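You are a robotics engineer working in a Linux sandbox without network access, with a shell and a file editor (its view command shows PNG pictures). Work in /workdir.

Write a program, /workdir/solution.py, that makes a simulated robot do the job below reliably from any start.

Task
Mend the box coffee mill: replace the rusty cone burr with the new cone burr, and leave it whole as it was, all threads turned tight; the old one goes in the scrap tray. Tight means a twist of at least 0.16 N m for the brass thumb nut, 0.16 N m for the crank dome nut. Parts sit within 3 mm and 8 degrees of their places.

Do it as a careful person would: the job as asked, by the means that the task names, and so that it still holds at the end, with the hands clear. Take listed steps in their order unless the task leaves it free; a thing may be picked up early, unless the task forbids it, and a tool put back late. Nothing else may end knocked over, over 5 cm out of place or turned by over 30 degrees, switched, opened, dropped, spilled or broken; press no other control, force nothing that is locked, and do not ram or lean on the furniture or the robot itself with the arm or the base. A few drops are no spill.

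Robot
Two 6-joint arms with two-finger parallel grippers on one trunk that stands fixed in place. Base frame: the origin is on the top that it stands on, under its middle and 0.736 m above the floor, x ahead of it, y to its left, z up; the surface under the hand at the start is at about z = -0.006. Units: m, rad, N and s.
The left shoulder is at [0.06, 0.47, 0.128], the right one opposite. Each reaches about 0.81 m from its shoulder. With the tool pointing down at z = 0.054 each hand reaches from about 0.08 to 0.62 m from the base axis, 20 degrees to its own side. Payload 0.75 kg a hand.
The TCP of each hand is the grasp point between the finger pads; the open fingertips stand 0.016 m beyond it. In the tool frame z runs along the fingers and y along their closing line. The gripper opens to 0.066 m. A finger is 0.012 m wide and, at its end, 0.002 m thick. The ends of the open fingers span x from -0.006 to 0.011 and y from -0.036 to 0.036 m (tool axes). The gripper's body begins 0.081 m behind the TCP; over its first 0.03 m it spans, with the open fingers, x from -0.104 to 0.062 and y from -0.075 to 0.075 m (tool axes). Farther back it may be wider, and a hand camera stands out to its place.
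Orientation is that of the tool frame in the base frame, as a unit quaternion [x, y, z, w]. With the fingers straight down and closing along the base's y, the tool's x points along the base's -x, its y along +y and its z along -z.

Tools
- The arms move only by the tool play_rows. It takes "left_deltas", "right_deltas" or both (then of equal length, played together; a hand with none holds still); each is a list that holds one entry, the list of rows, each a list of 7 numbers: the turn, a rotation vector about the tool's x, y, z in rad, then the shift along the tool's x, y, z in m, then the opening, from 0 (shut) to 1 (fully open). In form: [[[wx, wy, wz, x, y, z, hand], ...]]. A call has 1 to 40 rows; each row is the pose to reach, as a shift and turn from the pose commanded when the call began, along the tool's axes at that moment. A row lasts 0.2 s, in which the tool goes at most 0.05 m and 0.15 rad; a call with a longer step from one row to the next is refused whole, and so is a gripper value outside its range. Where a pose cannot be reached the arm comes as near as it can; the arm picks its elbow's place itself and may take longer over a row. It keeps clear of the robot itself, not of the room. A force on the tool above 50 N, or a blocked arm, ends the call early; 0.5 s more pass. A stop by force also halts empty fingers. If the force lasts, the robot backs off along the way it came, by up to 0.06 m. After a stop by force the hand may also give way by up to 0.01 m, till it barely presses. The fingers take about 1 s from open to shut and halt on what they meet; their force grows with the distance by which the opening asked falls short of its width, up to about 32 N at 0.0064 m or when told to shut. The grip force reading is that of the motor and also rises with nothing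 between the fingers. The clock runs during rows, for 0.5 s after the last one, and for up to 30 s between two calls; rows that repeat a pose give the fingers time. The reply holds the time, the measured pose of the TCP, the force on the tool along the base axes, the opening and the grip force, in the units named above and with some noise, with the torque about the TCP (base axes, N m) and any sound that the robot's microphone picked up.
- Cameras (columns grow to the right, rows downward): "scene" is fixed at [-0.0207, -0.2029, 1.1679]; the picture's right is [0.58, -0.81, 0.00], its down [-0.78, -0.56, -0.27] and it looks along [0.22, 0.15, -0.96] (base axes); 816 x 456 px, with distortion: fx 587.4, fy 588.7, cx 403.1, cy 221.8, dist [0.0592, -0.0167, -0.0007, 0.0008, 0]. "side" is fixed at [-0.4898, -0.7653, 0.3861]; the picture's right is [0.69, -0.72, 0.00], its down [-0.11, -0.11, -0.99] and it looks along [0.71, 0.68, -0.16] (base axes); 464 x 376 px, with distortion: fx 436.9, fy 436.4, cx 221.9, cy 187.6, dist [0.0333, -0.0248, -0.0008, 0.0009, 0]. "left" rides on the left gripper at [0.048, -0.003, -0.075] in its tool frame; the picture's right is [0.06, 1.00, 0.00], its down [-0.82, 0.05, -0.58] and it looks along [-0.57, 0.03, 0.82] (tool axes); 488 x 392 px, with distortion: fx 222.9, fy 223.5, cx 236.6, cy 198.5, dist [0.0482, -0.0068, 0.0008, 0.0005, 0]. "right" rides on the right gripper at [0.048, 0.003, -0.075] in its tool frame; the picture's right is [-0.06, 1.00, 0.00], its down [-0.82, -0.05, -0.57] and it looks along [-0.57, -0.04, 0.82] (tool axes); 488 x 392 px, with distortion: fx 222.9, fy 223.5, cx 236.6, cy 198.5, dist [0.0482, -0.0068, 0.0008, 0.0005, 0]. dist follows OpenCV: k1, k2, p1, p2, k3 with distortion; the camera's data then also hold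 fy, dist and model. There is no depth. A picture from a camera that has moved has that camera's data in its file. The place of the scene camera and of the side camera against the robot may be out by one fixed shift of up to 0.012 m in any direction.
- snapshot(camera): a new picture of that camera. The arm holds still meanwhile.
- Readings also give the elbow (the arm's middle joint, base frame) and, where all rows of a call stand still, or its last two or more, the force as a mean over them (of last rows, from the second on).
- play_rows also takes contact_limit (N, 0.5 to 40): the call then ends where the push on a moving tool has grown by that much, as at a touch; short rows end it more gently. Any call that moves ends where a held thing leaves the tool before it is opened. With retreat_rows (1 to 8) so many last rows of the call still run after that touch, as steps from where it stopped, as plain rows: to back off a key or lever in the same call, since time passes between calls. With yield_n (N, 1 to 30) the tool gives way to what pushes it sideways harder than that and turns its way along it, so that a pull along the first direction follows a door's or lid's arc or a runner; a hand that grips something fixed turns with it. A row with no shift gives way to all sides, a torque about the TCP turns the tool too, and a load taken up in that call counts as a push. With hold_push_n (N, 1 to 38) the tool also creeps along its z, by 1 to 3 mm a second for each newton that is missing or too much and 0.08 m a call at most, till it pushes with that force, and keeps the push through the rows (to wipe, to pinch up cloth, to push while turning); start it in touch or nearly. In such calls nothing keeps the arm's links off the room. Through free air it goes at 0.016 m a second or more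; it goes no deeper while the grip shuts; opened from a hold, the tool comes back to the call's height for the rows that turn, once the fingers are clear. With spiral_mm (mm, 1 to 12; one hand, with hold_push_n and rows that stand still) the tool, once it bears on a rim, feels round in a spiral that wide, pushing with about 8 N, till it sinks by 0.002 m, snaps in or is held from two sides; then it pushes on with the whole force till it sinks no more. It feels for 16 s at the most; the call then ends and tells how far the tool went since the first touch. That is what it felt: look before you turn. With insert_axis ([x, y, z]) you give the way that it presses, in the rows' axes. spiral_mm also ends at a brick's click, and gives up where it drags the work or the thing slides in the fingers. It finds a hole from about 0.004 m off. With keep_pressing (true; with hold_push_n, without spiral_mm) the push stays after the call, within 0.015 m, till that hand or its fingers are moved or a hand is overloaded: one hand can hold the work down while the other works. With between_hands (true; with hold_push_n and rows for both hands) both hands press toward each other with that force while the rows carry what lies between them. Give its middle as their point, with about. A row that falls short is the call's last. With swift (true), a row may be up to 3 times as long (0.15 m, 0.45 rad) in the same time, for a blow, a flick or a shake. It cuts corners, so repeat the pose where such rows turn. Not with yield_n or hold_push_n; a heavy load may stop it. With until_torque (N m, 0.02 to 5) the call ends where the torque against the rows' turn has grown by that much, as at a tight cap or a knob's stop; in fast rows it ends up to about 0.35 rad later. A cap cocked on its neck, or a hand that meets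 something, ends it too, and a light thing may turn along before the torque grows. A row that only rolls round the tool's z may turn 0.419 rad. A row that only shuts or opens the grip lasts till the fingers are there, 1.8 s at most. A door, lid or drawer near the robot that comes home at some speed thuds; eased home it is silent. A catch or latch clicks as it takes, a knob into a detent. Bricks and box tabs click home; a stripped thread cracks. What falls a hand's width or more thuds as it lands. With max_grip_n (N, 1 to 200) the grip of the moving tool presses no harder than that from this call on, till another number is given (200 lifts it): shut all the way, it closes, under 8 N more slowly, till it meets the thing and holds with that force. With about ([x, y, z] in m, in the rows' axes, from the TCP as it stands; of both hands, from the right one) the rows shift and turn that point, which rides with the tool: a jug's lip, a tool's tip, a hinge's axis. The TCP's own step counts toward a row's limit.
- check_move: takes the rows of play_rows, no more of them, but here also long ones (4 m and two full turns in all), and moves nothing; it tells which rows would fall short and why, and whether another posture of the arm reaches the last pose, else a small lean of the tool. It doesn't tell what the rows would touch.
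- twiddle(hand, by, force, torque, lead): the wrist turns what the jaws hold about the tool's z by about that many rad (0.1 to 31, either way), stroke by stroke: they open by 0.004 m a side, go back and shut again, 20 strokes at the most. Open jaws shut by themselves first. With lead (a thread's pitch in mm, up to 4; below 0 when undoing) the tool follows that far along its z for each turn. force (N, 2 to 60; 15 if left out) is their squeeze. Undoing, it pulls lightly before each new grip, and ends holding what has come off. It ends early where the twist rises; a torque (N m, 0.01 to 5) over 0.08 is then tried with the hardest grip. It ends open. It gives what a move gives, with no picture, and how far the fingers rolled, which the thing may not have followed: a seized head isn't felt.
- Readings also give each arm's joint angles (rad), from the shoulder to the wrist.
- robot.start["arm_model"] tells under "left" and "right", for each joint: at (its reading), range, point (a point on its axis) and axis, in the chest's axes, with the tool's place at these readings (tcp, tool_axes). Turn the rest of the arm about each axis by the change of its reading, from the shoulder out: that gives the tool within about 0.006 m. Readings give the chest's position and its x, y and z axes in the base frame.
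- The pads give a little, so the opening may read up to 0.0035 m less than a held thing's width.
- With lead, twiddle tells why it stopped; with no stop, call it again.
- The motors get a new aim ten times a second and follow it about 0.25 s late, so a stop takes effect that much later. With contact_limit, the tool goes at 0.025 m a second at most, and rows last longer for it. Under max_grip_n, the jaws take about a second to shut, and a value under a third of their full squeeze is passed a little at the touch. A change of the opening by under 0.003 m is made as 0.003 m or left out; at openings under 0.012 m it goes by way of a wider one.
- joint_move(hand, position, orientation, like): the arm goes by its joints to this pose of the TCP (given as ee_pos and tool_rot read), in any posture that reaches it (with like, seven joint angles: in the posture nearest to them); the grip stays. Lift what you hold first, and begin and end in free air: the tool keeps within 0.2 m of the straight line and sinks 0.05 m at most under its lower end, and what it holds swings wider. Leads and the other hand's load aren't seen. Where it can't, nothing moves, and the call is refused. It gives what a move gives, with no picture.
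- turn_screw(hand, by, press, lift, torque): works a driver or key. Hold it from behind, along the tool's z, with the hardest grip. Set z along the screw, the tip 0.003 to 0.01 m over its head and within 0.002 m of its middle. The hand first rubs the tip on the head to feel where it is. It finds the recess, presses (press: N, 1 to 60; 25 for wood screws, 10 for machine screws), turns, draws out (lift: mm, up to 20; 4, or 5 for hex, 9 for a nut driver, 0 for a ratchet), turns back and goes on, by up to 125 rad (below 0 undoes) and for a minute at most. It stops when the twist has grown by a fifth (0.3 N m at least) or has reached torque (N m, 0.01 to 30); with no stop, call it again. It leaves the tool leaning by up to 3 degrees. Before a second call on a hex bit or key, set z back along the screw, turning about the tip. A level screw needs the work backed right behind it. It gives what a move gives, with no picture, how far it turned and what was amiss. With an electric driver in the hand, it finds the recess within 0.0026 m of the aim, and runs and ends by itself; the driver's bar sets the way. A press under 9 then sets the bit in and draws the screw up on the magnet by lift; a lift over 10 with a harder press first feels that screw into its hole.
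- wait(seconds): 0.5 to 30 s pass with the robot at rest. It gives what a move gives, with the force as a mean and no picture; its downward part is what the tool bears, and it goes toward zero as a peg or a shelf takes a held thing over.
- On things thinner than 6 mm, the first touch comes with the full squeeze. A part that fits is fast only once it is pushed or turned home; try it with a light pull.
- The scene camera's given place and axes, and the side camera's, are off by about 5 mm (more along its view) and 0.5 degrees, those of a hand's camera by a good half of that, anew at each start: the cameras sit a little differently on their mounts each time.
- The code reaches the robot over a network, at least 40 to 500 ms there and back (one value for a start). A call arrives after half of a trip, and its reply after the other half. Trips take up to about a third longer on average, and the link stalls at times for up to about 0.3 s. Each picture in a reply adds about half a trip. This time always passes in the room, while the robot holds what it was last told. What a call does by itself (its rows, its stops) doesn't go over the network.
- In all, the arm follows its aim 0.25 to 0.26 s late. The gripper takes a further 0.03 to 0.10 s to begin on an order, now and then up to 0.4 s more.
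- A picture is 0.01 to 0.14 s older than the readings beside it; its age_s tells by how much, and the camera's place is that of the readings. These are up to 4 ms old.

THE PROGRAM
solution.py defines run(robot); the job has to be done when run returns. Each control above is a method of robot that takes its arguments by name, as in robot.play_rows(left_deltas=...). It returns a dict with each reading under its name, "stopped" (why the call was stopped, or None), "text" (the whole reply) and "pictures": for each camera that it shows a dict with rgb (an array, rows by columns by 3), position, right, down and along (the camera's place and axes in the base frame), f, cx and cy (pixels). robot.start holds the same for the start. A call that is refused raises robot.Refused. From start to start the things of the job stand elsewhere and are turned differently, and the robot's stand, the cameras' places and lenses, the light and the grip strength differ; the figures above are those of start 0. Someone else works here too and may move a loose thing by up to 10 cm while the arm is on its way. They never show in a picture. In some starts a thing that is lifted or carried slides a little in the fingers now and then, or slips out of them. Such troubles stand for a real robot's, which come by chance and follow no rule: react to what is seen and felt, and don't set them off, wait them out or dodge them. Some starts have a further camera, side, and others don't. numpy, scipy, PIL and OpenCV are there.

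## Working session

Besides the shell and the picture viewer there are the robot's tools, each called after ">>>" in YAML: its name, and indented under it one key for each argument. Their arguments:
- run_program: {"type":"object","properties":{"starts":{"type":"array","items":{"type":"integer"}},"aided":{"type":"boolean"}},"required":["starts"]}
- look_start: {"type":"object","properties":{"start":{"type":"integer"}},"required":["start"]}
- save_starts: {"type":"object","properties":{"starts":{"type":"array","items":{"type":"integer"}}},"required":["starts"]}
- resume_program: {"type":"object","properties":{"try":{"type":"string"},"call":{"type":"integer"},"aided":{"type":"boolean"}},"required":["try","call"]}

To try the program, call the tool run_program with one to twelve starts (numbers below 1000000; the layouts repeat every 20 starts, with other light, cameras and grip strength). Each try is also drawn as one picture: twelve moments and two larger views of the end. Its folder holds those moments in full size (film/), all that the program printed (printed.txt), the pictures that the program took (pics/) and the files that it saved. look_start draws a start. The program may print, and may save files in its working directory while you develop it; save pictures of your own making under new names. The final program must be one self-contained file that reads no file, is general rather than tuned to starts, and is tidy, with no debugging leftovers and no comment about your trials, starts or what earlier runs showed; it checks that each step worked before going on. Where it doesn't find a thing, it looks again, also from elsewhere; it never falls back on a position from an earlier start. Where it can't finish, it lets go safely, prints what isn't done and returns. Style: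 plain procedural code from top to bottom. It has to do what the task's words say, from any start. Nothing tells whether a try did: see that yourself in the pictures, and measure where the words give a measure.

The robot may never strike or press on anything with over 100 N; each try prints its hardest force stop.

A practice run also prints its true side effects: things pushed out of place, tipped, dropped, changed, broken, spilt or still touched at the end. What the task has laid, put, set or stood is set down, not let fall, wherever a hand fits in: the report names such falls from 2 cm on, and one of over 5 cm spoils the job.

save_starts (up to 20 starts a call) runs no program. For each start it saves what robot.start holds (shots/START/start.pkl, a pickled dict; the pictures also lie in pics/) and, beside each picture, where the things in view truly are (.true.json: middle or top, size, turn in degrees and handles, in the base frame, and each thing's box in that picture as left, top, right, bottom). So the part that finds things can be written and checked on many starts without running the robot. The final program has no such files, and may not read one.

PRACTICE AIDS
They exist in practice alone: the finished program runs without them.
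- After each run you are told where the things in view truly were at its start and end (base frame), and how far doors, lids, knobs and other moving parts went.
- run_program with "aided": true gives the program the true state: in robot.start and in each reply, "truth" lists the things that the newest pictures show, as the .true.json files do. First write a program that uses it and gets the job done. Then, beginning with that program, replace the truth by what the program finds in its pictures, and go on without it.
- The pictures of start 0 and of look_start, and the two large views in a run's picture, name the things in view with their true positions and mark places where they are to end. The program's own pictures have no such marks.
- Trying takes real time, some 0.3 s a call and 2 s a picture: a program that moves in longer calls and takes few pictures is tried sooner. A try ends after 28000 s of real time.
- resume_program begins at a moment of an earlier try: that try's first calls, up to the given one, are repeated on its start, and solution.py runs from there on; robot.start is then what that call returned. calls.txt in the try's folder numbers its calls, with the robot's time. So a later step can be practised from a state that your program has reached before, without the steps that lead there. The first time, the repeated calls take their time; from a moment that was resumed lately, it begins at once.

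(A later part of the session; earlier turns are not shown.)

```bash
cd /workdir; cat $(ls -d runs/* | tail -1)/log.txt | cut -c1-420
```

```text
[1 2s]   . play_rows r 7 [  0.1  -0.7 -45.9  99.8 192.1  15.8]  p [ 198.3 -279.1  308.2] F [-3.5, -4.3, -3.8] Tz 0.03 w 0.066 q6 0.154 
[1 2s] >> calibrate_camera right
[2 2s] << calibrate_camera True
[2 2s] [ 3.2  1.  -2.5 -0.3 -3.  -1.3]
[3 5s]   . play_rows l 7 [ 0.3 -1.  46.  73.4 54.6 12. ]  p [200.9 279.3 309.6] F [3.4, -5.3, 5.4] Tz 0.05 w 0.066 q6 0.136 
[3 5s] >> calibrate_camera left
[4 5s] << calibrate_camera True
[4 5s] [-4.9 -5.4 -1.9 -1.7  1.5 -0.3]
[5 5s] see s mill OK 0.61 chi 1.0 [  0.2   0.4  -0.2 -11.9  -0.4  13. ] [271.1  16.6  -4. ] yaw 8.8 lean [0. 0.] s 1.012 | est-true [-0.9 -1.4  1.4] tyaw -81.0 ttilt 0
[6 9s]   . play_rows r 9 [  -0.6    0.    17.  -222.5  166.1   49.2]  p [236.7  -2.8 254.8] F [-4.8, -12.5, -7.8] Tz -0.04 w 0.066 q6 0.7 
[7 9s] see r mill OK 0.61 chi 1.3 [-0.8 -0.9 -3.3  5.9 -5.4  3.7] [270.7  19.8  -2.5] yaw 8.7 lean [0. 0.] s 1.013 | est-true [-1.3  1.8  2.9] tyaw -81.0 ttilt 0
[8 11s]   . play_rows r 6 [  1.3  -0.6 -39.3  -9.8 -34.2  -5.4]  p [263.1 -23.3 252. ] F [8.0, 19.0, 9.1] Tz 0.02 w 0.066 q6 -0.047 
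[9 11s] see r mill OK 0.62 chi 1.0 [ 0.2 -0.   0.   0.8  0.  -0.2] [270.7  19.3  -3.3] yaw 8.7 lean [0. 0.] s 1.016 | est-true [-1.3  1.3  2.4] tyaw -81.0 ttilt 0
[10 14s]   . play_rows r 7 [ -0.2  -1.1 -43.3 -12.9 -24.   -1.8]  p [288.8 -23.7 265.2] F [-0.3, 1.6, 2.4] Tz -0.04 w 0.066 q6 -0.85 
[11 14s] see r mill OK 0.66 chi 1.5 [0.2 0.1 0.1 1.  0.4 0.4] [271.3  19.2  -4.3] yaw 8.7 lean [0. 0.] s 1.022 | est-true [-0.7  1.2  1.9] tyaw -81.0 ttilt 0
[11 14s] [-0.1  0.  -0.   1.  -0.2 -2.8]
[12 18s]   . play_rows r 11 [  0.1   1.1  68.8 212.3 177.4 -17.7]  p [ 204.8 -285.   279.1] F [3.7, 4.3, 3.2] Tz -0.02 w 0.066 q6 0.166 
[13 20s]   . play_rows l 8 [   0.3    0.5  -17.6 -201.9 -145.2   55.3]  p [236.1  38.3 251.1] F [-5.4, 12.6, -7.0] Tz -0.01 w 0.066 q6 0.684 
[14 20s] see l mill OK 0.58 chi 2.3 [  0.6   4.1   1.8 -16.5  13.4   2.4] [270.9  19.5  -4.3] yaw 8.8 lean [0. 0.] s 1.023 | est-true [-1.1  1.5  2. ] tyaw -81.0 ttilt 0
[15 23s]   . play_rows l 7 [  3.7   1.6  41.6  -6.   35.9 -13.3]  p [258.1  60.4 257.6] F [5.1, -11.5, 3.8] Tz 0.02 w 0.066 q6 -0.106 
[16 23s] see l mill OK 0.62 chi 1.6 [-0.1  0.1 -0.   1.3  0.1 -0.6] [271.2  19.6  -5.3] yaw 8.7 lean [0. 0.] s 1.026 | est-true [-0.8  1.6  1.3] tyaw -81.0 ttilt 0
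[17 26s]   . play_rows l 7 [ -0.2  -0.3  43.1 -11.9  29.3   0. ]  p [286.7  62.3 264. ] F [-7.7, 12.0, -7.6] Tz 0.0 w 0.066 q6 -0.916 
[18 26s] see l mill OK 0.53 chi 1.1 [ 0.1  0.2 -0.   0.1 -0.1 -0.5] [271.8  19.5  -5.9] yaw 8.7 lean [0. 0.] s 1.028 | est-true [-0.2  1.5  0.9] tyaw -81.0 ttilt 0
[18 26s] [ 2.1  0.4  0.1 -4.  -2.1 -0.8]
[19 29s]   . play_rows l 7 [  0.3   0.5 -43.3 -37.6   1.6  37.9]  p [273.5  27.5 229. ] F [-3.8, 7.3, -2.6] Tz -0.02 w 0.04 q6 -0.108 
[20 30s]   . play_rows l 1 [-0.   0.3 -0.2  3.9 -0.8 -1. ]  p [272.3  27.9 222.5] F [2.8, -5.0, 0.5] Tz -0.03 w 0.04 q6 -0.099 
[21 32s]   . play_rows l 1 [ -0.3  -1.2   0.6   0.8   0.8 -11.2]  p [272.1  27.8 231. ] F [8.4, -15.6, 5.4] Tz -0.01 w 0.04 q6 -0.106 
[22 33s]   . play_rows l 1 [ 0.1  0.4 -0.5  1.1  2.2  5.9]  p [272.7  29.4 225.5] F [8.6, -16.1, 6.8] Tz -0.02 w 0.04 q6 -0.108 
[23 34s]   . play_rows l 1 [-0.1 -1.1  0.2 -1.9 -1.6 -6.4]  p [273.4  27.9 228.2] F [0.5, -0.3, -5.1] Tz 0.05 w 0.04 q6 -0.108 
[24 34s] see l mill OK 0.58 chi 0.6 [ 0.1  0.  -0.1 -0.6  0.2 -0. ] [272.1  19.5  -6. ] yaw 8.6 lean [0. 0.] s 1.028 | est-true [0.1 1.5 0.8] tyaw -81.0 ttilt 0
[24 34s] miss [ 0.  -0.4  0.  -0.9  0.8 -0.3]
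[25 35s]   . play_rows l 1 [ 0.   1.  -0.5  1.7 -0.1 28.9]  p [273.7  27.  202.4] F [8.1, -16.5, 4.8] Tz -0.02 w 0.04 q6 -0.105 
[26 36s]   . play_rows l 1 [ 0.3 -0.2  0.2  1.5 -1.8 -1. ]  p [272.8  27.2 203.9] F [8.9, -16.5, 4.9] Tz -0.02 w 0.04 q6 -0.103 
[27 37s]   . play_rows l 1 [ 0.2 -0.1  0.3  1.1  0.6  0.4]  p [272.   29.1 203.6] F [9.3, -16.4, 5.4] Tz 0.0 w 0.04 q6 -0.106 
[28 38s]   . play_rows l 1 [ 0.1 -0.3 -0.3 -2.8  0.6  0.4]  p [270.7  28.3 203.6] F [2.6, -6.0, 1.1] Tz 0.02 w 0.04 q6 -0.106 
[29 39s]   . play_rows l 1 [-0.7  0.7 -0.2 -0.7  2.5  3. ]  p [273.2  29.3 203.6] F [-0.6, 0.8, -2.3] Tz 0.0 w 0.04 q6 -0.108 
[30 39s] see l mill OK 0.58 chi 0.9 [-0.1 -0.  -0.  -0.4 -0.6 -0.3] [272.4  19.5  -6.5] yaw 8.6 lean [0. 0.] s 1.029 | est-true [0.4 1.5 0.4] tyaw -81.0 ttilt 0
[30 39s] miss [-0.3  0.   0.1  1.   1.7 -0.4]
[31 41s]   . play_rows l 1 [ 0.6 -0.   0.  -1.2 -4.1  0.5]  p [272.   28.3 204.4] F [-3.6, 7.4, -4.3] Tz 0.05 w 0.04 q6 -0.105 
[32 42s]   . play_rows l 1 [ 0.1 -0.  -0.  -0.9 -0.1  1.3]  p [271.6  27.9 204.7] F [-3.4, 5.5, -3.0] Tz 0.0 w 0.04 q6 -0.105 
[33 43s]   . play_rows l 1 [-0.1  0.1 -0.1 -0.6  0.8  1.7]  p [271.6  27.9 204.7] F [-4.5, 8.1, -3.4] Tz 0.02 w 0.04 q6 -0.105 
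[34 44s]   . play_rows l 1 [-0.1  0.1 -0.1 -0.5  0.8  1.7]  p [272.2  26.6 204.6] F [-0.1, -0.2, 2.0] Tz 0.0 w 0.04 q6 -0.105 
[35 45s]   . play_rows l 1 [-0.1  0.9 -0.1  2.1  0.6  1.4]  p [271.8  28.1 204.6] F [-1.8, 3.0, -0.8] Tz 0.02 w 0.04 q6 -0.105 
[36 45s] see l mill OK 0.57 chi 0.7 [ 0.  -0.1 -0.  -0.1  0.1  0.1] [272.4  19.5  -6.5] yaw 8.6 lean [0. 0.] s 1.029 | est-true [0.4 1.5 0.4] tyaw -81.0 ttilt 0
[36 45s] miss [-0.  -0.2  0.   0.3 -0.1 -1.6]
[37 47s]   . play_rows l 2 [0. 0. 0. 0. 0. 0.]  p [271.2  29.5 204.4] F [-6.5, 12.2, -0.1] Tz 0.06 w 0.024 q6 -0.101 
[38 47s] see l mill OK 0.57 chi 0.7 [-0.  -0.  -0.  -0.1  0.2  0.2] [272.3  19.5  -6.4] yaw 8.6 lean [0. 0.] s 1.029 | est-true [0.3 1.5 0.5] tyaw -81.0 ttilt 0
[39 100s]   . twiddle l 0  {'by': -6.28, 'force': 32, 'lead': -2.0} p [274.3  26.1 245.2] F [-6.5, 10.7, -7.8] Tz 0.03 w 0.0658 q6 0.508 {'stopped': 'the force on the tool changed by as much as was asked; the commanded pose is now the measured one', 'fingers rolled': -2.81, 'strokes': 3}
[40 100s] see l mill OK 0.69 chi 0.3 [-0.   0.  -0.  -0.5 -0.2  0.1] [272.2  19.3  -6.4] yaw 8.5 lean [0. 0.] s 1.029 | est-true [0.2 1.3 0.5] tyaw -81.0 ttilt 0
[40 100s] | est-true [0.2 1.3 0.2] tyaw 79.0 ttilt 0
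[41 104s]   . twiddle l 0  {'by': -6.28, 'force': 32, 'lead': -2.0} p [274.6  25.9 248.3] F [0.0, -0.2, 1.3] Tz 0.03 w 0.0 q6 0.511 {'stopped': 'the jaws are shut, and hold nothing'}
[42 104s] see l mill OK 0.68 chi 0.3 [-0.  -0.   0.1  0.2 -0.   0.1] [272.3  19.4  -6.4] yaw 8.6 lean [0. 0.] s 1.029 | est-true [0.3 1.4 0.5] tyaw -81.0 ttilt 0
[42 104s] | est-true [0.3 1.4 0.2] tyaw 79.0 ttilt 0
[42 104s] real 107.48308157920837 cpu 2.7476228259999997
```

```bash
cd /workdir && ls && cat build.sh && cat src/00_head.py src/10_pose.py src/20_model.py
```

```text
__pycache__
build.sh
dev
pics
runs
shots
solution.py
src
start0
tmp
#!/bin/bash
# build.sh final | dev [experiment file]
cd /workdir
if [ "$1" = final ]; then cat src/*.py | grep -v '#DEV' > solution.py
else cat src/*.py $2 dev/hooks.py > solution.py; fi
python3 -m py_compile solution.py && wc -l solution.py
"""Replace the rusty cone burr of a box coffee mill.

The mill is taken apart from the top down, its parts are stood on free spots of
the table, the burrs are swapped, and the mill is built up again.

The arms' readings are a few millimetres and degrees out, so all aiming is done
by sight: the outlines of simple solid models are fitted to the pictures, and
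one Kalman filter keeps the poses of the parts, the size of the mill and the
errors of the arms and cameras.
"""
from types import SimpleNamespace

import cv2
import numpy as np
from scipy.spatial.transform import Rotation

MM = 0.001
DEG = np.pi / 180
HANDS = ("left", "right")
FULL_OPENING = 0.066
TIP = 0.016  # the fingertips stand this far beyond the TCP


# ---------------------------------------------------------------- poses

def pose(place=(0, 0, 0), turn=(0, 0, 0)):
    T = np.eye(4)
    T[:3, :3] = cv2.Rodrigues(np.array(turn, float))[0]
    T[:3, 3] = place
    return T


def upright(place, yaw=0.0):
    return pose(place, (0, 0, yaw))


def raised(T, height):
    return pose((0, 0, height)) @ T


def inv(T):
    out = np.eye(4)
    out[:3, :3] = T[:3, :3].T
    out[:3, 3] = -T[:3, :3].T @ T[:3, 3]
    return out


def twist(T):
    """A pose as six numbers: rotation vector, then shift."""
    return np.r_[Rotation.from_matrix(T[:3, :3]).as_rotvec(), T[:3, 3]]


def untwist(six):
    return pose(six[3:], six[:3])


def apply(T, points):
    return np.asarray(points) @ T[:3, :3].T + T[:3, 3]


def adjoint(T):
    """Carries a small twist from the frame T into the frame that T is given in."""
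    R = T[:3, :3]
    return np.block([[R, np.zeros((3, 3))], [np.cross(T[:3, 3], R.T).T, R]])


def from_axes(axes, place):
    return pose(place, Rotation.from_matrix(np.array(axes).T).as_rotvec())


def wrap(angle):
    return (angle + np.pi) % (2 * np.pi) - np.pi


def yaw_of(T):
    return np.arctan2(T[1, 0], T[0, 0])


def tilt_of(T):
    return np.arccos(np.clip(T[2, 2], -1, 1))


def pointing_down(place, heading, ahead=0.0, aside=0.0):
    """A tool pose whose camera faces the heading; the fingers lean ahead and to the left."""
    lean = pose(turn=(0, -ahead, 0)) @ pose(turn=(aside, 0, 0))
    return upright(place, heading) @ lean @ np.diag([-1.0, 1, -1, 1])


def heading_of(tool):
    return np.arctan2(-tool[0, 1], tool[1, 1])


# ---------------------------------------------------------------- shapes
# In millimetres, for a mill 150 mm wide; the true size is measured. A part's
# frame lies on its bore at its lowest point.

ROOM, WOOD, RED, BRASS, IRON, STEEL, BEECH, RUST, BLUE = range(9)

# Mean and spread of (red - green, green - blue, log brightness) for each stuff.
TONES = np.array([
    [[-.03, -.03, 5.9], [.06, .06, .6]],
    [[.10, .02, 5.2], [.06, .05, .6]],
    [[.36, -.01, 5.1], [.14, .05, .6]],
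    [[.09, .25, 5.7], [.07, .10, .6]],
    [[.00, -.02, 4.9], [.04, .04, .6]],
    [[-.01, -.03, 5.7], [.06, .06, .7]],
    [[.09, .08, 6.0], [.05, .05, .5]],
    [[.17, .06, 5.1], [.08, .06, .6]],
    [[-.12, -.16, 5.3], [.06, .07, .6]]])


def lathe(stuff, profile, at=(0, 0)):
    """An upright solid of revolution from (radius, height) pairs."""
    profile = np.array(profile, float)
    radius, heights = profile[:, 0].max(), profile[:, 1]
    return dict(stuff=stuff, profile=profile, frame=pose((*at, 0)),
                low=np.array([-radius, -radius, heights.min() - 0.01]),
                high=np.array([radius, radius, heights.max() + 0.01]))


def block(stuff, low, high, rounding=0.0):
    return dict(stuff=stuff, frame=np.eye(4), rounding=rounding,
                low=np.array(low, float), high=np.array(high, float))


STUD = 75 / 2 ** 0.5
CONE = [(0, 0), (15.3, 0), (15.3, 4), (11, 20), (11, 31), (0, 31)]
THUMB_NUT = [lathe(BRASS, [(0, 0), (6.5, 0), (6.5, 4), (12.2, 4), (12.2, 14), (3.5, 14), (3.5, 0)])]
SHAPES = {
    "mill": [block(WOOD, (-75, -75, 78), (75, 75, 92), 5),
             block(WOOD, (-75, -75, 0), (75, 75, 14), 5),
             block(WOOD, (-62, -62, 10), (62, 62, 82), 1),
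             lathe(IRON, [(33.4, 92), (33.4, 96), (0, 96)]),
             lathe(STEEL, [(7, 96), (7, 166), (5, 166), (5, 178), (3, 178), (3, 188.4), (0, 188.4)]),
             lathe(STEEL, [(3, 92), (3, 134), (0, 134)], (STUD, -STUD)),
             lathe(STEEL, [(3, 92), (3, 134), (0, 134)], (-STUD, STUD))],
    "rusty burr": [lathe(RUST, CONE)],
    "new burr": [lathe(STEEL, CONE)],
    "ring burr": [lathe(IRON, [(17, 0), (26, 0), (26, 22), (17, 22), (17, 0.1)])],
    "hopper": [lathe(RED, [(16, 26), (24.2, 26), (24.2, 31.7), (20.8, 31.7), (33.8, 47.5), (39, 65.7),
                           (35.8, 65.7), (31, 47.5), (16.4, 31)]),
               block(RED, (22, -8, 26), (75, 8, 29.5)),
               block(RED, (-75, -8, 26), (-22, 8, 29.5)),
               lathe(RED, [(0, 0.4), (9.4, 0.4), (9.4, 30), (0, 30)], (75, 0)),
               lathe(RED, [(0, 0.4), (9.4, 0.4), (9.4, 30), (0, 30)], (-75, 0))],
    "near thumb nut": THUMB_NUT,
    "far thumb nut": THUMB_NUT,
    "crank": [lathe(IRON, [(0, 0), (11, 0), (11, 12), (0, 12)]),
              block(IRON, (8, -6, 0), (97, 6, 7.5)),
              lathe(BEECH, [(5.5, 7.5), (12.4, 27.7), (10, 35), (5, 39), (0, 39)], (90, 0))],
    "dome nut": [lathe(STEEL, [(0, 0), (8.3, 0), (8.3, 4), (12.4, 4), (12.4, 13), (0, 18.5)])],
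}

# Where each part belongs, in the mill's frame (the drawer faces its -x).
SEATS = {
    "rusty burr": upright((0, 0, 0.096)),
    "new burr": upright((0, 0, 0.096)),
    "ring burr": upright((0, 0, 0.096)),
    "hopper": upright((0, 0, 0.092), -45 * DEG),
    "near thumb nut": upright((-STUD * MM, STUD * MM, 0.122)),
    "far thumb nut": upright((STUD * MM, -STUD * MM, 0.122)),
    "crank": upright((0, 0, 0.166), np.pi),
    "dome nut": upright((0, 0, 0.178)),
}

# A finger's outline as its camera sees it (tool axes; y from the pad), from
# the outer knuckle over the tip to the root of the pad.
FINGER = np.array([(24, 70, -42), (23, 27, -40), (19, 25, -37), (8.42, 1.38, 16), (8.2, 0.1, 16),
                   (-1.3, -0.1, 16), (-21.63, 5.59, -40), (-32.5, 8.6, -70)]) * MM
```

```bash
cd /workdir && cat src/30_fit.py src/40_state.py
```

```text
# ---------------------------------------------------------------- fitting outlines to a picture

def to_pixels(pic, xy):
    k1, k2, p1, p2, k3 = pic.get("dist", np.zeros(5))
    x, y = xy[..., 0], xy[..., 1]
    r2 = np.minimum(x * x + y * y, 3.0)
    gain = 1 + r2 * (k1 + r2 * (k2 + r2 * k3))
    u = x * gain + 2 * p1 * x * y + p2 * (r2 + 2 * x * x)
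    v = y * gain + 2 * p2 * x * y + p1 * (r2 + 2 * y * y)
    return np.stack([pic["f"] * u + pic["cx"], pic.get("fy", pic["f"]) * v + pic["cy"]], -1)


def project(pic, points):
    """Pixels of points given in the camera's frame."""
    return to_pixels(pic, points[..., :2] / np.maximum(points[..., 2:], 1e-3))


def placed(shape, T, scale):
    """Each solid of a shape with its maps to and from the frame that T is given in."""
    maps = [T @ np.diag([scale * MM] * 3 + [1]) @ solid["frame"] for solid in shape]
    return [(solid, out, np.linalg.inv(out)) for solid, out in zip(shape, maps)]


def hit_lathe(profile, eye, rays):
    (r0, z0), (r1, z1) = profile[:-1].T, profile[1:].T
    flat = z1 == z0
    flare = np.where(flat, 0, (r1 - r0) / (z1 - z0))
    r_eye, dz = r0 + flare * (eye[2] - z0), rays[:, 2:]
    a = (rays[:, :2] ** 2).sum(1)[:, None] - (flare * dz) ** 2
    b = (rays[:, :2] @ eye[:2])[:, None] - r_eye * flare * dz
    root = np.sqrt(b * b - a * (eye[:2] @ eye[:2] - r_eye ** 2))
    t = (z0 - eye[2]) / dz
    r = np.hypot(eye[0] + t * rays[:, :1], eye[1] + t * rays[:, 1:2])
    depth = np.where(flat & ((r - r0) * (r - r1) <= 0) & (t > 0), t, np.inf)
    for t in ((-b - root) / a, (-b + root) / a):
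        z = eye[2] + t * dz
        depth = np.minimum(depth, np.where(~flat & ((z - z0) * (z - z1) <= 0) & (t > 0), t, np.inf))
    return depth.min(1)


def hit_block(solid, eye, rays, depth):
    rounding = solid["rounding"]
    if not rounding:
        return depth
    for _ in range(12):
        at = eye + depth[:, None] * rays
        core = np.clip(at, solid["low"] + rounding, solid["high"] - rounding)
        gap = np.linalg.norm(at - core, axis=1) - rounding
        depth = depth + gap / np.linalg.norm(rays, axis=1)
    return np.where(gap < 0.1, depth, np.inf)


def cast(solids, xy):
    """Depth and stuff of what each of the camera's rays meets first."""
    view = np.c_[xy, np.ones(len(xy))]
    depth, stuff = np.full(len(xy), 9.0), np.full(len(xy), ROOM)
    with np.errstate(all="ignore"):
        for solid, _, back in solids:
            eye, rays = back[:3, 3], view @ back[:3, :3].T
            a, b = (solid["low"] - eye) / rays, (solid["high"] - eye) / rays
            enter, leave = np.minimum(a, b).max(1), np.maximum(a, b).min(1)
            some = np.flatnonzero((enter < leave) & (leave > 0) & (enter < depth))
            if not len(some):
                continue
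            if "profile" in solid:
                t = hit_lathe(solid["profile"], eye, rays[some])
            else:
                t = hit_block(solid, eye, rays[some], enter[some])
            nearer = t < depth[some]
            depth[some[nearer]], stuff[some[nearer]] = t[nearer], solid["stuff"]
    return depth, stuff


def along_line(a, b, step):
    """Rows of (point, tangent) along a straight edge."""
    length = np.linalg.norm(b - a)
    count = int(length / step + 0.5)
    share = (np.arange(count) + 0.5) / max(count, 1)
    return np.c_[a + np.outer(share, b - a), np.tile((b - a) / length, (count, 1))]


def lathe_outline(profile, eye, step):
    rows = []
    for r, z in profile[profile[:, 0] > 0]:
        angle = np.linspace(0, 2 * np.pi, int(2 * np.pi * r / step) + 3, endpoint=False)
        c, s = np.cos(angle), np.sin(angle)
        rows.append(np.c_[r * c, r * s, z + 0 * c, -s, c, 0 * c])
    for (r0, z0), (r1, z1) in zip(profile[:-1], profile[1:]):
        if z1 > z0:
            graze = (r0 + (r1 - r0) / (z1 - z0) * (eye[2] - z0)) / max(np.hypot(*eye[:2]), 1e-6)
            for side in (1, -1) if abs(graze) < 1 else ():
                angle = np.arctan2(eye[1], eye[0]) + side * np.arccos(graze)
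                c, s = np.cos(angle), np.sin(angle)
                rows.append(along_line(np.array([r0 * c, r0 * s, z0]), np.array([r1 * c, r1 * s, z1]), step))
    return np.vstack(rows)


def block_outline(solid, eye, step):
    rows, rounding = [np.zeros((0, 6))], solid["rounding"]
    ends = np.array([solid["low"] + rounding, solid["high"] - rounding])
    for i, j, k in ((0, 1, 2), (1, 2, 0), (2, 0, 1)):
        for side_j, side_k in ((0, 0), (0, 1), (1, 0), (1, 1)):
            edge = ends.copy()
            edge[:, j], edge[:, k] = ends[side_j, j], ends[side_k, k]
            if rounding:
                sight = eye - edge[0]
                normal = np.array([-sight[k], sight[j]]) / np.hypot(sight[j], sight[k])
                normal *= np.sign(normal[0] * (side_j - 0.5))
                if normal[1] * (side_k - 0.5) <= 0:
                    continue
                edge[:, [j, k]] += rounding * normal
            rows.append(along_line(edge[0], edge[1], step))
    return np.vstack(rows)


def visible_edges(pic, solids, others):
    """Points on the edges that should show, their normals in the picture and the stuff on either side."""
    points, tangents = [], []
    for solid, out, back in solids:
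        eye = back[:3, 3]
        step = pic["spacing"] * np.linalg.norm(eye - (solid["low"] + solid["high"]) / 2) / pic["f"]
        rows = lathe_outline(solid["profile"], eye, step) if "profile" in solid else block_outline(solid, eye, step)
        points.append(apply(out, rows[:, :3]))
        tangents.append(rows[:, 3:] @ out[:3, :3].T)
    points, tangents = np.vstack(points), np.vstack(tangents)
    uv = np.round(project(pic, points)).astype(int)
    shown = (points[:, 2] > 0.02) & (uv > 2).all(1) & (uv < np.array(pic["hidden"].shape[::-1]) - 3).all(1)
    shown[shown] = pic["hidden"][uv[shown, 1], uv[shown, 0]] == 0
    points, normals = points[shown], normals_in_picture(points[shown], tangents[shown])
    beside = points[:, :2] / points[:, 2:] + np.array([-2.2, -0.4, 0.4, 2.2])[:, None, None] * normals / pic["f"]
    depth, stuff = (x.reshape(4, -1) for x in cast(solids + others, beside.reshape(-1, 2)))
    behind = depth[1:3] / points[:, 2] - 1
    shown = (behind.max(0) > -0.008) & (np.abs(behind).min(0) < 0.048)
    shown &= (stuff[0] == stuff[1]) & (stuff[2] == stuff[3])
    weight = np.where(stuff[1] != stuff[2], 1.0, np.where(np.abs(behind[0] - behind[1]) > 0.03, 0.5, 0.35))
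    return dict(points=points[shown], normals=normals[shown], sides=stuff[1:3, shown], weight=weight[shown])


def normals_in_picture(points, tangents):
    run = tangents[:, :2] - points[:, :2] / points[:, 2:] * tangents[:, 2:]
    return np.c_[run[:, 1], -run[:, 0]] / (np.linalg.norm(run, axis=1)[:, None] + 1e-12)


def tones(rgb):
    total = np.maximum(rgb.sum(-1), 0) + 24
    return np.stack([(rgb[..., 0] - rgb[..., 1]) / total, (rgb[..., 1] - rgb[..., 2]) / total, np.log(total)], -1)


def likeness(tone, stuff):
    """How well tones (0 to 1) suit a stuff."""
    misfit = (((tone - TONES[stuff, 0]) / TONES[stuff, 1]) ** 2).sum(-1)
    return np.exp(-0.5 * np.maximum(misfit - 3, 0))


def probe(pic, edges, reach):
    """Offsets (pixels) and strengths of the steps in colour across each edge, in half-pixel columns."""
    points, normals, (minus, plus) = edges["points"], edges["normals"], edges["sides"][:, :, None]
    offsets = np.arange(-2 * reach - 4, 2 * reach + 5) * 0.5
    colour = 0
    for aside in (-1.2, 1.2, 0):
        shift = offsets[None, :, None] * normals[:, None] + aside * (normals[:, ::-1] * (-1, 1))[:, None]
        uv = to_pixels(pic, (points[:, :2] / points[:, 2:])[:, None] + shift / pic["f"]).astype(np.float32)
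        colour = colour + cv2.remap(pic["soft"], uv, None, cv2.INTER_CUBIC, borderMode=cv2.BORDER_REPLICATE) / 3
    free = cv2.remap(pic["hidden"], uv, None, cv2.INTER_NEAREST, borderValue=1)[:, 4:-4] == 0
    tone = tones(colour)
    suits = free * likeness(tone[:, :-8], minus) * likeness(tone[:, 8:], plus)
    change = TONES[plus, 0] - TONES[minus, 0]
    way = change / (TONES[plus, 1] ** 2 + TONES[minus, 1] ** 2)
    due, got = (way * change).sum(2), (way * (tone[:, 8:] - tone[:, :-8])).sum(2)
    suits *= np.where(due > 1, np.clip(got / (0.4 * due + 1e-9), 0, 1), 1)
    steepness = np.linalg.norm(colour[:, 5:-3] - colour[:, 3:-5], axis=2)
    a, b, c = steepness[:, :-2], steepness[:, 1:-1], steepness[:, 2:]
    peak = (b > a) & (b >= c)
    above_grain = np.maximum(b - 1.5, 0)
    return (offsets[5:-5] + peak * 0.25 * (a - c) / np.minimum(a - 2 * b + c, -1e-6),
            peak * suits[:, 1:-1] * above_grain / (above_grain + 4))


def search(strength, weight, slopes, spread, prior, so_far, blur):
    """A coarse random search for the small twist that puts most edges on steps in colour."""
    rng = np.random.default_rng(0)
    some = rng.permutation(len(slopes))[:350]
    strength, weight, slopes = strength[some].astype(np.float32), weight[some], slopes[some]
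    best = np.zeros((1, 6))
    while True:
        table = cv2.GaussianBlur(strength, (int(blur * 6) * 2 + 1, 1), 2 * blur) * 5 * blur
        table = np.minimum(table, 0.8) * weight[:, None] / weight.sum()
        table[:, [0, -1]] = 0
        tries = np.repeat(best, 1500 // len(best), 0)
        tries = np.vstack([best, tries + rng.multivariate_normal(np.zeros(6), spread, len(tries))])
        columns = np.clip(np.round(2 * tries @ slopes.T).astype(int) + table.shape[1] // 2, 0, table.shape[1] - 1)
        merit = table[np.arange(len(table)), columns].sum(1)
        merit -= 0.003 * ((tries + so_far) @ prior * (tries + so_far)).sum(1)
        best = tries[np.argsort(-merit)[:30]]
        if blur <= 1.2:
            return best[0]
        spread, blur = 0.5 * np.cov(best.T) + 0.03 * spread, max(0.6 * blur, 1.2)


def fit(pic, edges_at, guess, spread):
    """Fits a body's pose in the camera's frame. Gives the twist from the guess, its
    information matrix and the share of the outline that was found."""
    prior, T, reach = np.linalg.inv(spread), guess, None
    for turn in range(4):
        edges = edges_at(T)
        points, normals, weight = edges["points"], edges["normals"], edges["weight"]
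        if weight.sum() < 8:
            return np.zeros(6), np.zeros((6, 6)), 0.0
        pull = np.c_[normals, -(normals * points[:, :2]).sum(1) / points[:, 2]] * pic["f"] / points[:, 2:] @ T[:3, :3]
        slopes = np.c_[np.cross(apply(inv(T), points), pull), pull]
        last = reach == 4
        if reach is None:
            reach = int(np.clip(3 * np.percentile(np.sqrt((slopes @ spread * slopes).sum(1)), 90), 4, 60))
        else:
            reach = max(4, reach // 4)
        offsets, strength = probe(pic, edges, reach)
        so_far, step = twist(inv(guess) @ T), np.zeros(6)
        if reach > 4:
            step = search(strength, weight, slopes, spread * 0.06 ** turn, prior, so_far, reach / 5)
        for slack in (2, 1.5, 1, 0.8, 0.7, 0.7):
            misses = offsets - (slopes @ step)[:, None]
            chosen = np.arange(len(points)), (strength * np.exp(-0.5 * (misses / (1.5 * slack)) ** 2)).argmax(1)
            found = weight * strength[chosen] * np.exp(-0.5 * (misses[chosen] / slack) ** 2)
            info = slopes.T @ (slopes * found[:, None])
            step = step + np.linalg.solve(info + prior, slopes.T @ (found * misses[chosen]) - prior @ (so_far + step))
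        T = T @ untwist(step)
        if last:
            break
    pic.setdefault("marks", []).append((apply(T @ inv(T @ inv(untwist(step))), points), found / weight))  #DEV
    return twist(inv(guess) @ T), info, found.sum() / weight.sum()


# ---------------------------------------------------------------- the arms' geometry

def make_arm(start, hand):
    model, chest = start["arm_model"][hand], np.round(start["chest position"], 3)
    used = [i for i, axis in enumerate(model["axis"]) if np.linalg.norm(axis) > 0.5]
    arm = SimpleNamespace(used=used, opening=1.0, play=np.zeros(6), holds=None)
    arm.zero, arm.range = np.array(model["at"])[used], np.array(model["range"])[used]
    arm.points, arm.axes = np.array(model["point"])[used] + chest, np.array(model["axis"])[used]
    arm.axes /= np.linalg.norm(arm.axes, axis=1)[:, None]
    arm.home = from_axes(model["tool_axes"], model["tcp"] + chest)
    arm.q, arm.width = arm.zero.copy(), start[hand + "_gripper_width"]
    return arm


def forward(arm, q):
    """The tool's pose, its Jacobian (tool axes) and the joints' places."""
    T, axes, points = np.eye(4), [], []
    for axis, point, angle in zip(arm.axes, arm.points, q - arm.zero):
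        axes.append(T[:3, :3] @ axis)
        points.append(apply(T, point))
        joint = pose(turn=axis * angle)
        joint[:3, 3] = point - joint[:3, :3] @ point
        T = T @ joint
    T, axes, points = T @ arm.home, np.array(axes), np.array(points)
    return T, np.c_[axes @ T[:3, :3], np.cross(axes, T[:3, 3] - points) @ T[:3, :3]].T, points


def inverse(arm, T, q):
    """Joint angles near q for a tool pose, and whether the arm can take them."""
    for _ in range(20):
        now, slopes, _ = forward(arm, q)
        miss = twist(inv(now) @ T)
        if np.abs(miss).max() < 1e-5:
            break
        step = np.linalg.solve(slopes.T @ slopes + 1e-6 * np.eye(6), slopes.T @ miss)
        q = q + step * min(1, 0.5 / np.abs(step).max())
    inside = (q > arm.range[:, 0] + (0.1, 0.05, 0.25, 0.1, 0.05, 0.1)) & (q < arm.range[:, 1] - (0.1, 0.05, 0.1, 0.1, 0.02, 0.1))
    return q, np.abs(miss).max() < 1e-4 and inside.all()


def camera_pose(pic):
    return from_axes([pic["right"], pic["down"], pic["along"]], pic["position"])


# ---------------------------------------------------------------- what is known, and how well

def make_world(robot):
    """Every frame has a parent, a pose in that parent and six rows of the covariance."""
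    w = SimpleNamespace(robot=robot, parent={}, local={}, seated=set(SEATS) - {"new burr"}, scale=1.0)
    w.arms = {hand: make_arm(robot.start, hand) for hand in HANDS}
    w.errors = {hand + kind: np.zeros(6) for hand in HANDS for kind in (" joints", " slack")}
    names = ["scale", "table", "scene camera", "left camera", "right camera", *SHAPES, *w.errors]
    w.rows = {name: slice(6 * i, 6 * i + 6) for i, name in enumerate(names)}
    w.cov = np.zeros((6 * len(names),) * 2)
    loosen(w, "scale", [0.04, 0, 0, 0, 0, 0])
    attach(w, "table", None, pose((0, 0, -0.004)), doubt(0, 0, 0, 5))
    attach(w, "scene camera", None, camera_pose(robot.start["pictures"]["scene"]), doubt(0.5, 0.5, 7, 10))
    for hand, arm in w.arms.items():
        loosen(w, hand + " joints", np.array([1.5, 0.7, 0.7, 3, 2, 3]) * DEG)
        seen_from = camera_pose(robot.start["pictures"][hand])
        arm.mount = inv(arm.home) @ seen_from
        attach(w, hand + " camera", hand, seen_from, doubt(0.3, 0.3, 3, 3))
    return w


def doubt(tilt, yaw, across, height):
    """Standard deviations of a pose, from degrees and millimetres."""
    return np.array([tilt * DEG, tilt * DEG, yaw * DEG, across * MM, across * MM, height * MM])


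def loosen(w, name, sigmas):
    w.cov[w.rows[name], w.rows[name]] += np.diag(np.square(sigmas))


def forget(w, name):
    w.cov[w.rows[name], :] = w.cov[:, w.rows[name]] = 0


def attach(w, name, parent, T, sigmas):
    """From now on the frame rides with the parent; T is its pose in the base frame."""
    local = inv(where(w, parent)) @ T
    if parent == "mill":
        local[:3, 3] /= w.scale
    w.parent[name], w.local[name] = parent, local
    w.seated.discard(name)
    forget(w, name)
    loosen(w, name, sigmas)


def true_joints(w, hand):
    return w.arms[hand].q + w.errors[hand + " joints"] + w.errors[hand + " slack"]


def sized(w, T):
    return pose(T[:3, 3] * (w.scale - 1)) @ T


def where(w, name):
    """The best guess of a frame's true pose in the base frame."""
    if name is None:
        return np.eye(4)
    if name in HANDS:
        return forward(w.arms[name], true_joints(w, name))[0]
    parent = w.parent[name]
    return where(w, parent) @ (sized(w, w.local[name]) if parent == "mill" else w.local[name])


def seat_of(w, part):
    return where(w, "mill") @ sized(w, SEATS[part])


def mark_seated(w, part):
    attach(w, part, "mill", seat_of(w, part), np.zeros(6))
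    w.seated.add(part)


def sensitivity(w, name, camera):
    """How the pose of a frame, seen from a camera, changes with each row of the state."""
    slopes, back = np.zeros((6, len(w.cov))), inv(where(w, name))
    for frame, sign in ((name, 1), (camera, -1)):
        while frame is not None:
            carry = sign * adjoint(back @ where(w, frame))
            if frame in HANDS:
                carry = carry @ forward(w.arms[frame], true_joints(w, frame))[1]
                slopes[:, w.rows[frame + " joints"]] += carry
                slopes[:, w.rows[frame + " slack"]] += carry
                break
            slopes[:, w.rows[frame]] += carry
            frame = w.parent[frame]
    if name not in HANDS:
        origin = where(w, "mill" if w.parent[name] == "mill" else name)[:3, 3]
        slopes[3:, w.rows["scale"].start] = back[:3, :3] @ (where(w, camera)[:3, 3] - origin)
    return slopes


def learn(w, slopes, spread, step, info):
    """The Kalman update for one fitted pose."""
    gain = w.cov @ slopes.T
    change = gain @ np.linalg.solve(spread, step)
    w.cov -= gain @ info @ np.linalg.inv(np.eye(6) + spread @ info) @ gain.T
    w.cov = (w.cov + w.cov.T) / 2
    w.scale *= 1 + change[w.rows["scale"].start]
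    for name in w.local:
        w.local[name] = w.local[name] @ untwist(change[w.rows[name]])
    for name in w.errors:
        w.errors[name] += change[w.rows[name]]


# ---------------------------------------------------------------- looking

def finger_outlines(w, hand):
    return [(FINGER + (0, w.arms[hand].width / 2, 0)) * (1, side, 1) for side in (-1, 1)]


def prepare(w, camera, pic):
    pic = dict(pic, camera=camera + " camera", hidden=np.zeros(pic["rgb"].shape[:2], np.uint8))
    pic["soft"] = cv2.GaussianBlur(pic["rgb"].astype(np.float32), (0, 0), 0.7)
    pic["spacing"] = 3.0 if camera in HANDS else 1.5
    if camera in HANDS:
        arm = w.arms[camera]
        arm.q = inverse(arm, camera_pose(pic) @ inv(arm.mount), arm.q)[0]
        for outline in finger_outlines(w, camera):
            uv = project(pic, apply(inv(w.local[pic["camera"]]), outline))
            uv = np.vstack([uv, (uv[-1, 0], 2000), (uv[0, 0], 2000)])
            cv2.fillPoly(pic["hidden"], [np.round(uv).astype(np.int32)], 1)
        pic["hidden"] = cv2.dilate(pic["hidden"], np.ones((7, 7), np.uint8))
    return pic


def snapshot(w, camera):
    return prepare(w, camera, w.robot.snapshot(camera=camera)["pictures"][camera])


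def match(w, pic, name):
    """Fits one body (the mill with all that is seated on it) without believing it yet."""
    to_camera = inv(where(w, pic["camera"]))
    group = [name] + (sorted(w.seated) if name == "mill" else [])
    members = [(SHAPES[part], inv(where(w, name)) @ where(w, part)) for part in group]
    others = [solid for part in SHAPES if part in w.parent and part not in group
              for solid in placed(SHAPES[part], to_camera @ where(w, part), w.scale)]

    def edges_at(T):
        return visible_edges(pic, [s for shape, at in members for s in placed(shape, T @ at, w.scale)], others)

    slopes = sensitivity(w, name, pic["camera"])
    spread = slopes @ w.cov @ slopes.T + np.diag(doubt(0.15, 0.1, 0.15, 0.25) ** 2)
    step, info, share = fit(pic, edges_at, to_camera @ where(w, name), spread)
    return SimpleNamespace(update=(slopes, spread, step, info), share=share, pose=where(w, name) @ untwist(step))


def measure(w, pic, name, least=0.25):
    """Fits one body and takes the result in if enough of its outline shows."""
    found = match(w, pic, name)
    if found.share >= least:
        learn(w, *found.update)
    return found.share >= least


def calibrate_camera(w, hand):
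    """Finds how the hand's camera sits from the outlines of its fingers."""
    pic = snapshot(w, hand)
    pic["hidden"][:] = 0
    rows = []
    for side, outline in zip((1, -1), finger_outlines(w, hand)):
        for i in (2, 4, 5):
            rows.append(along_line(outline[i], outline[i + 1], 1.2 * MM)[1:-1] * (1, 1, 1, side, side, side))
    rows = np.vstack(rows)

    def edges_at(T):
        points = apply(T, rows[:, :3])
        return dict(points=points, normals=normals_in_picture(points, rows[:, 3:] @ T[:3, :3].T),
                    sides=np.repeat([[IRON], [ROOM]], len(rows), 1), weight=np.ones(len(rows)))

    slopes = sensitivity(w, hand, pic["camera"])
    spread = slopes @ w.cov @ slopes.T + np.diag(doubt(0.1, 0.1, 0.15, 0.15) ** 2)
    step, info, share = fit(pic, edges_at, inv(w.local[pic["camera"]]), spread)
    if share > 0.4:
        learn(w, slopes, spread, step, info)
    return share > 0.4
```

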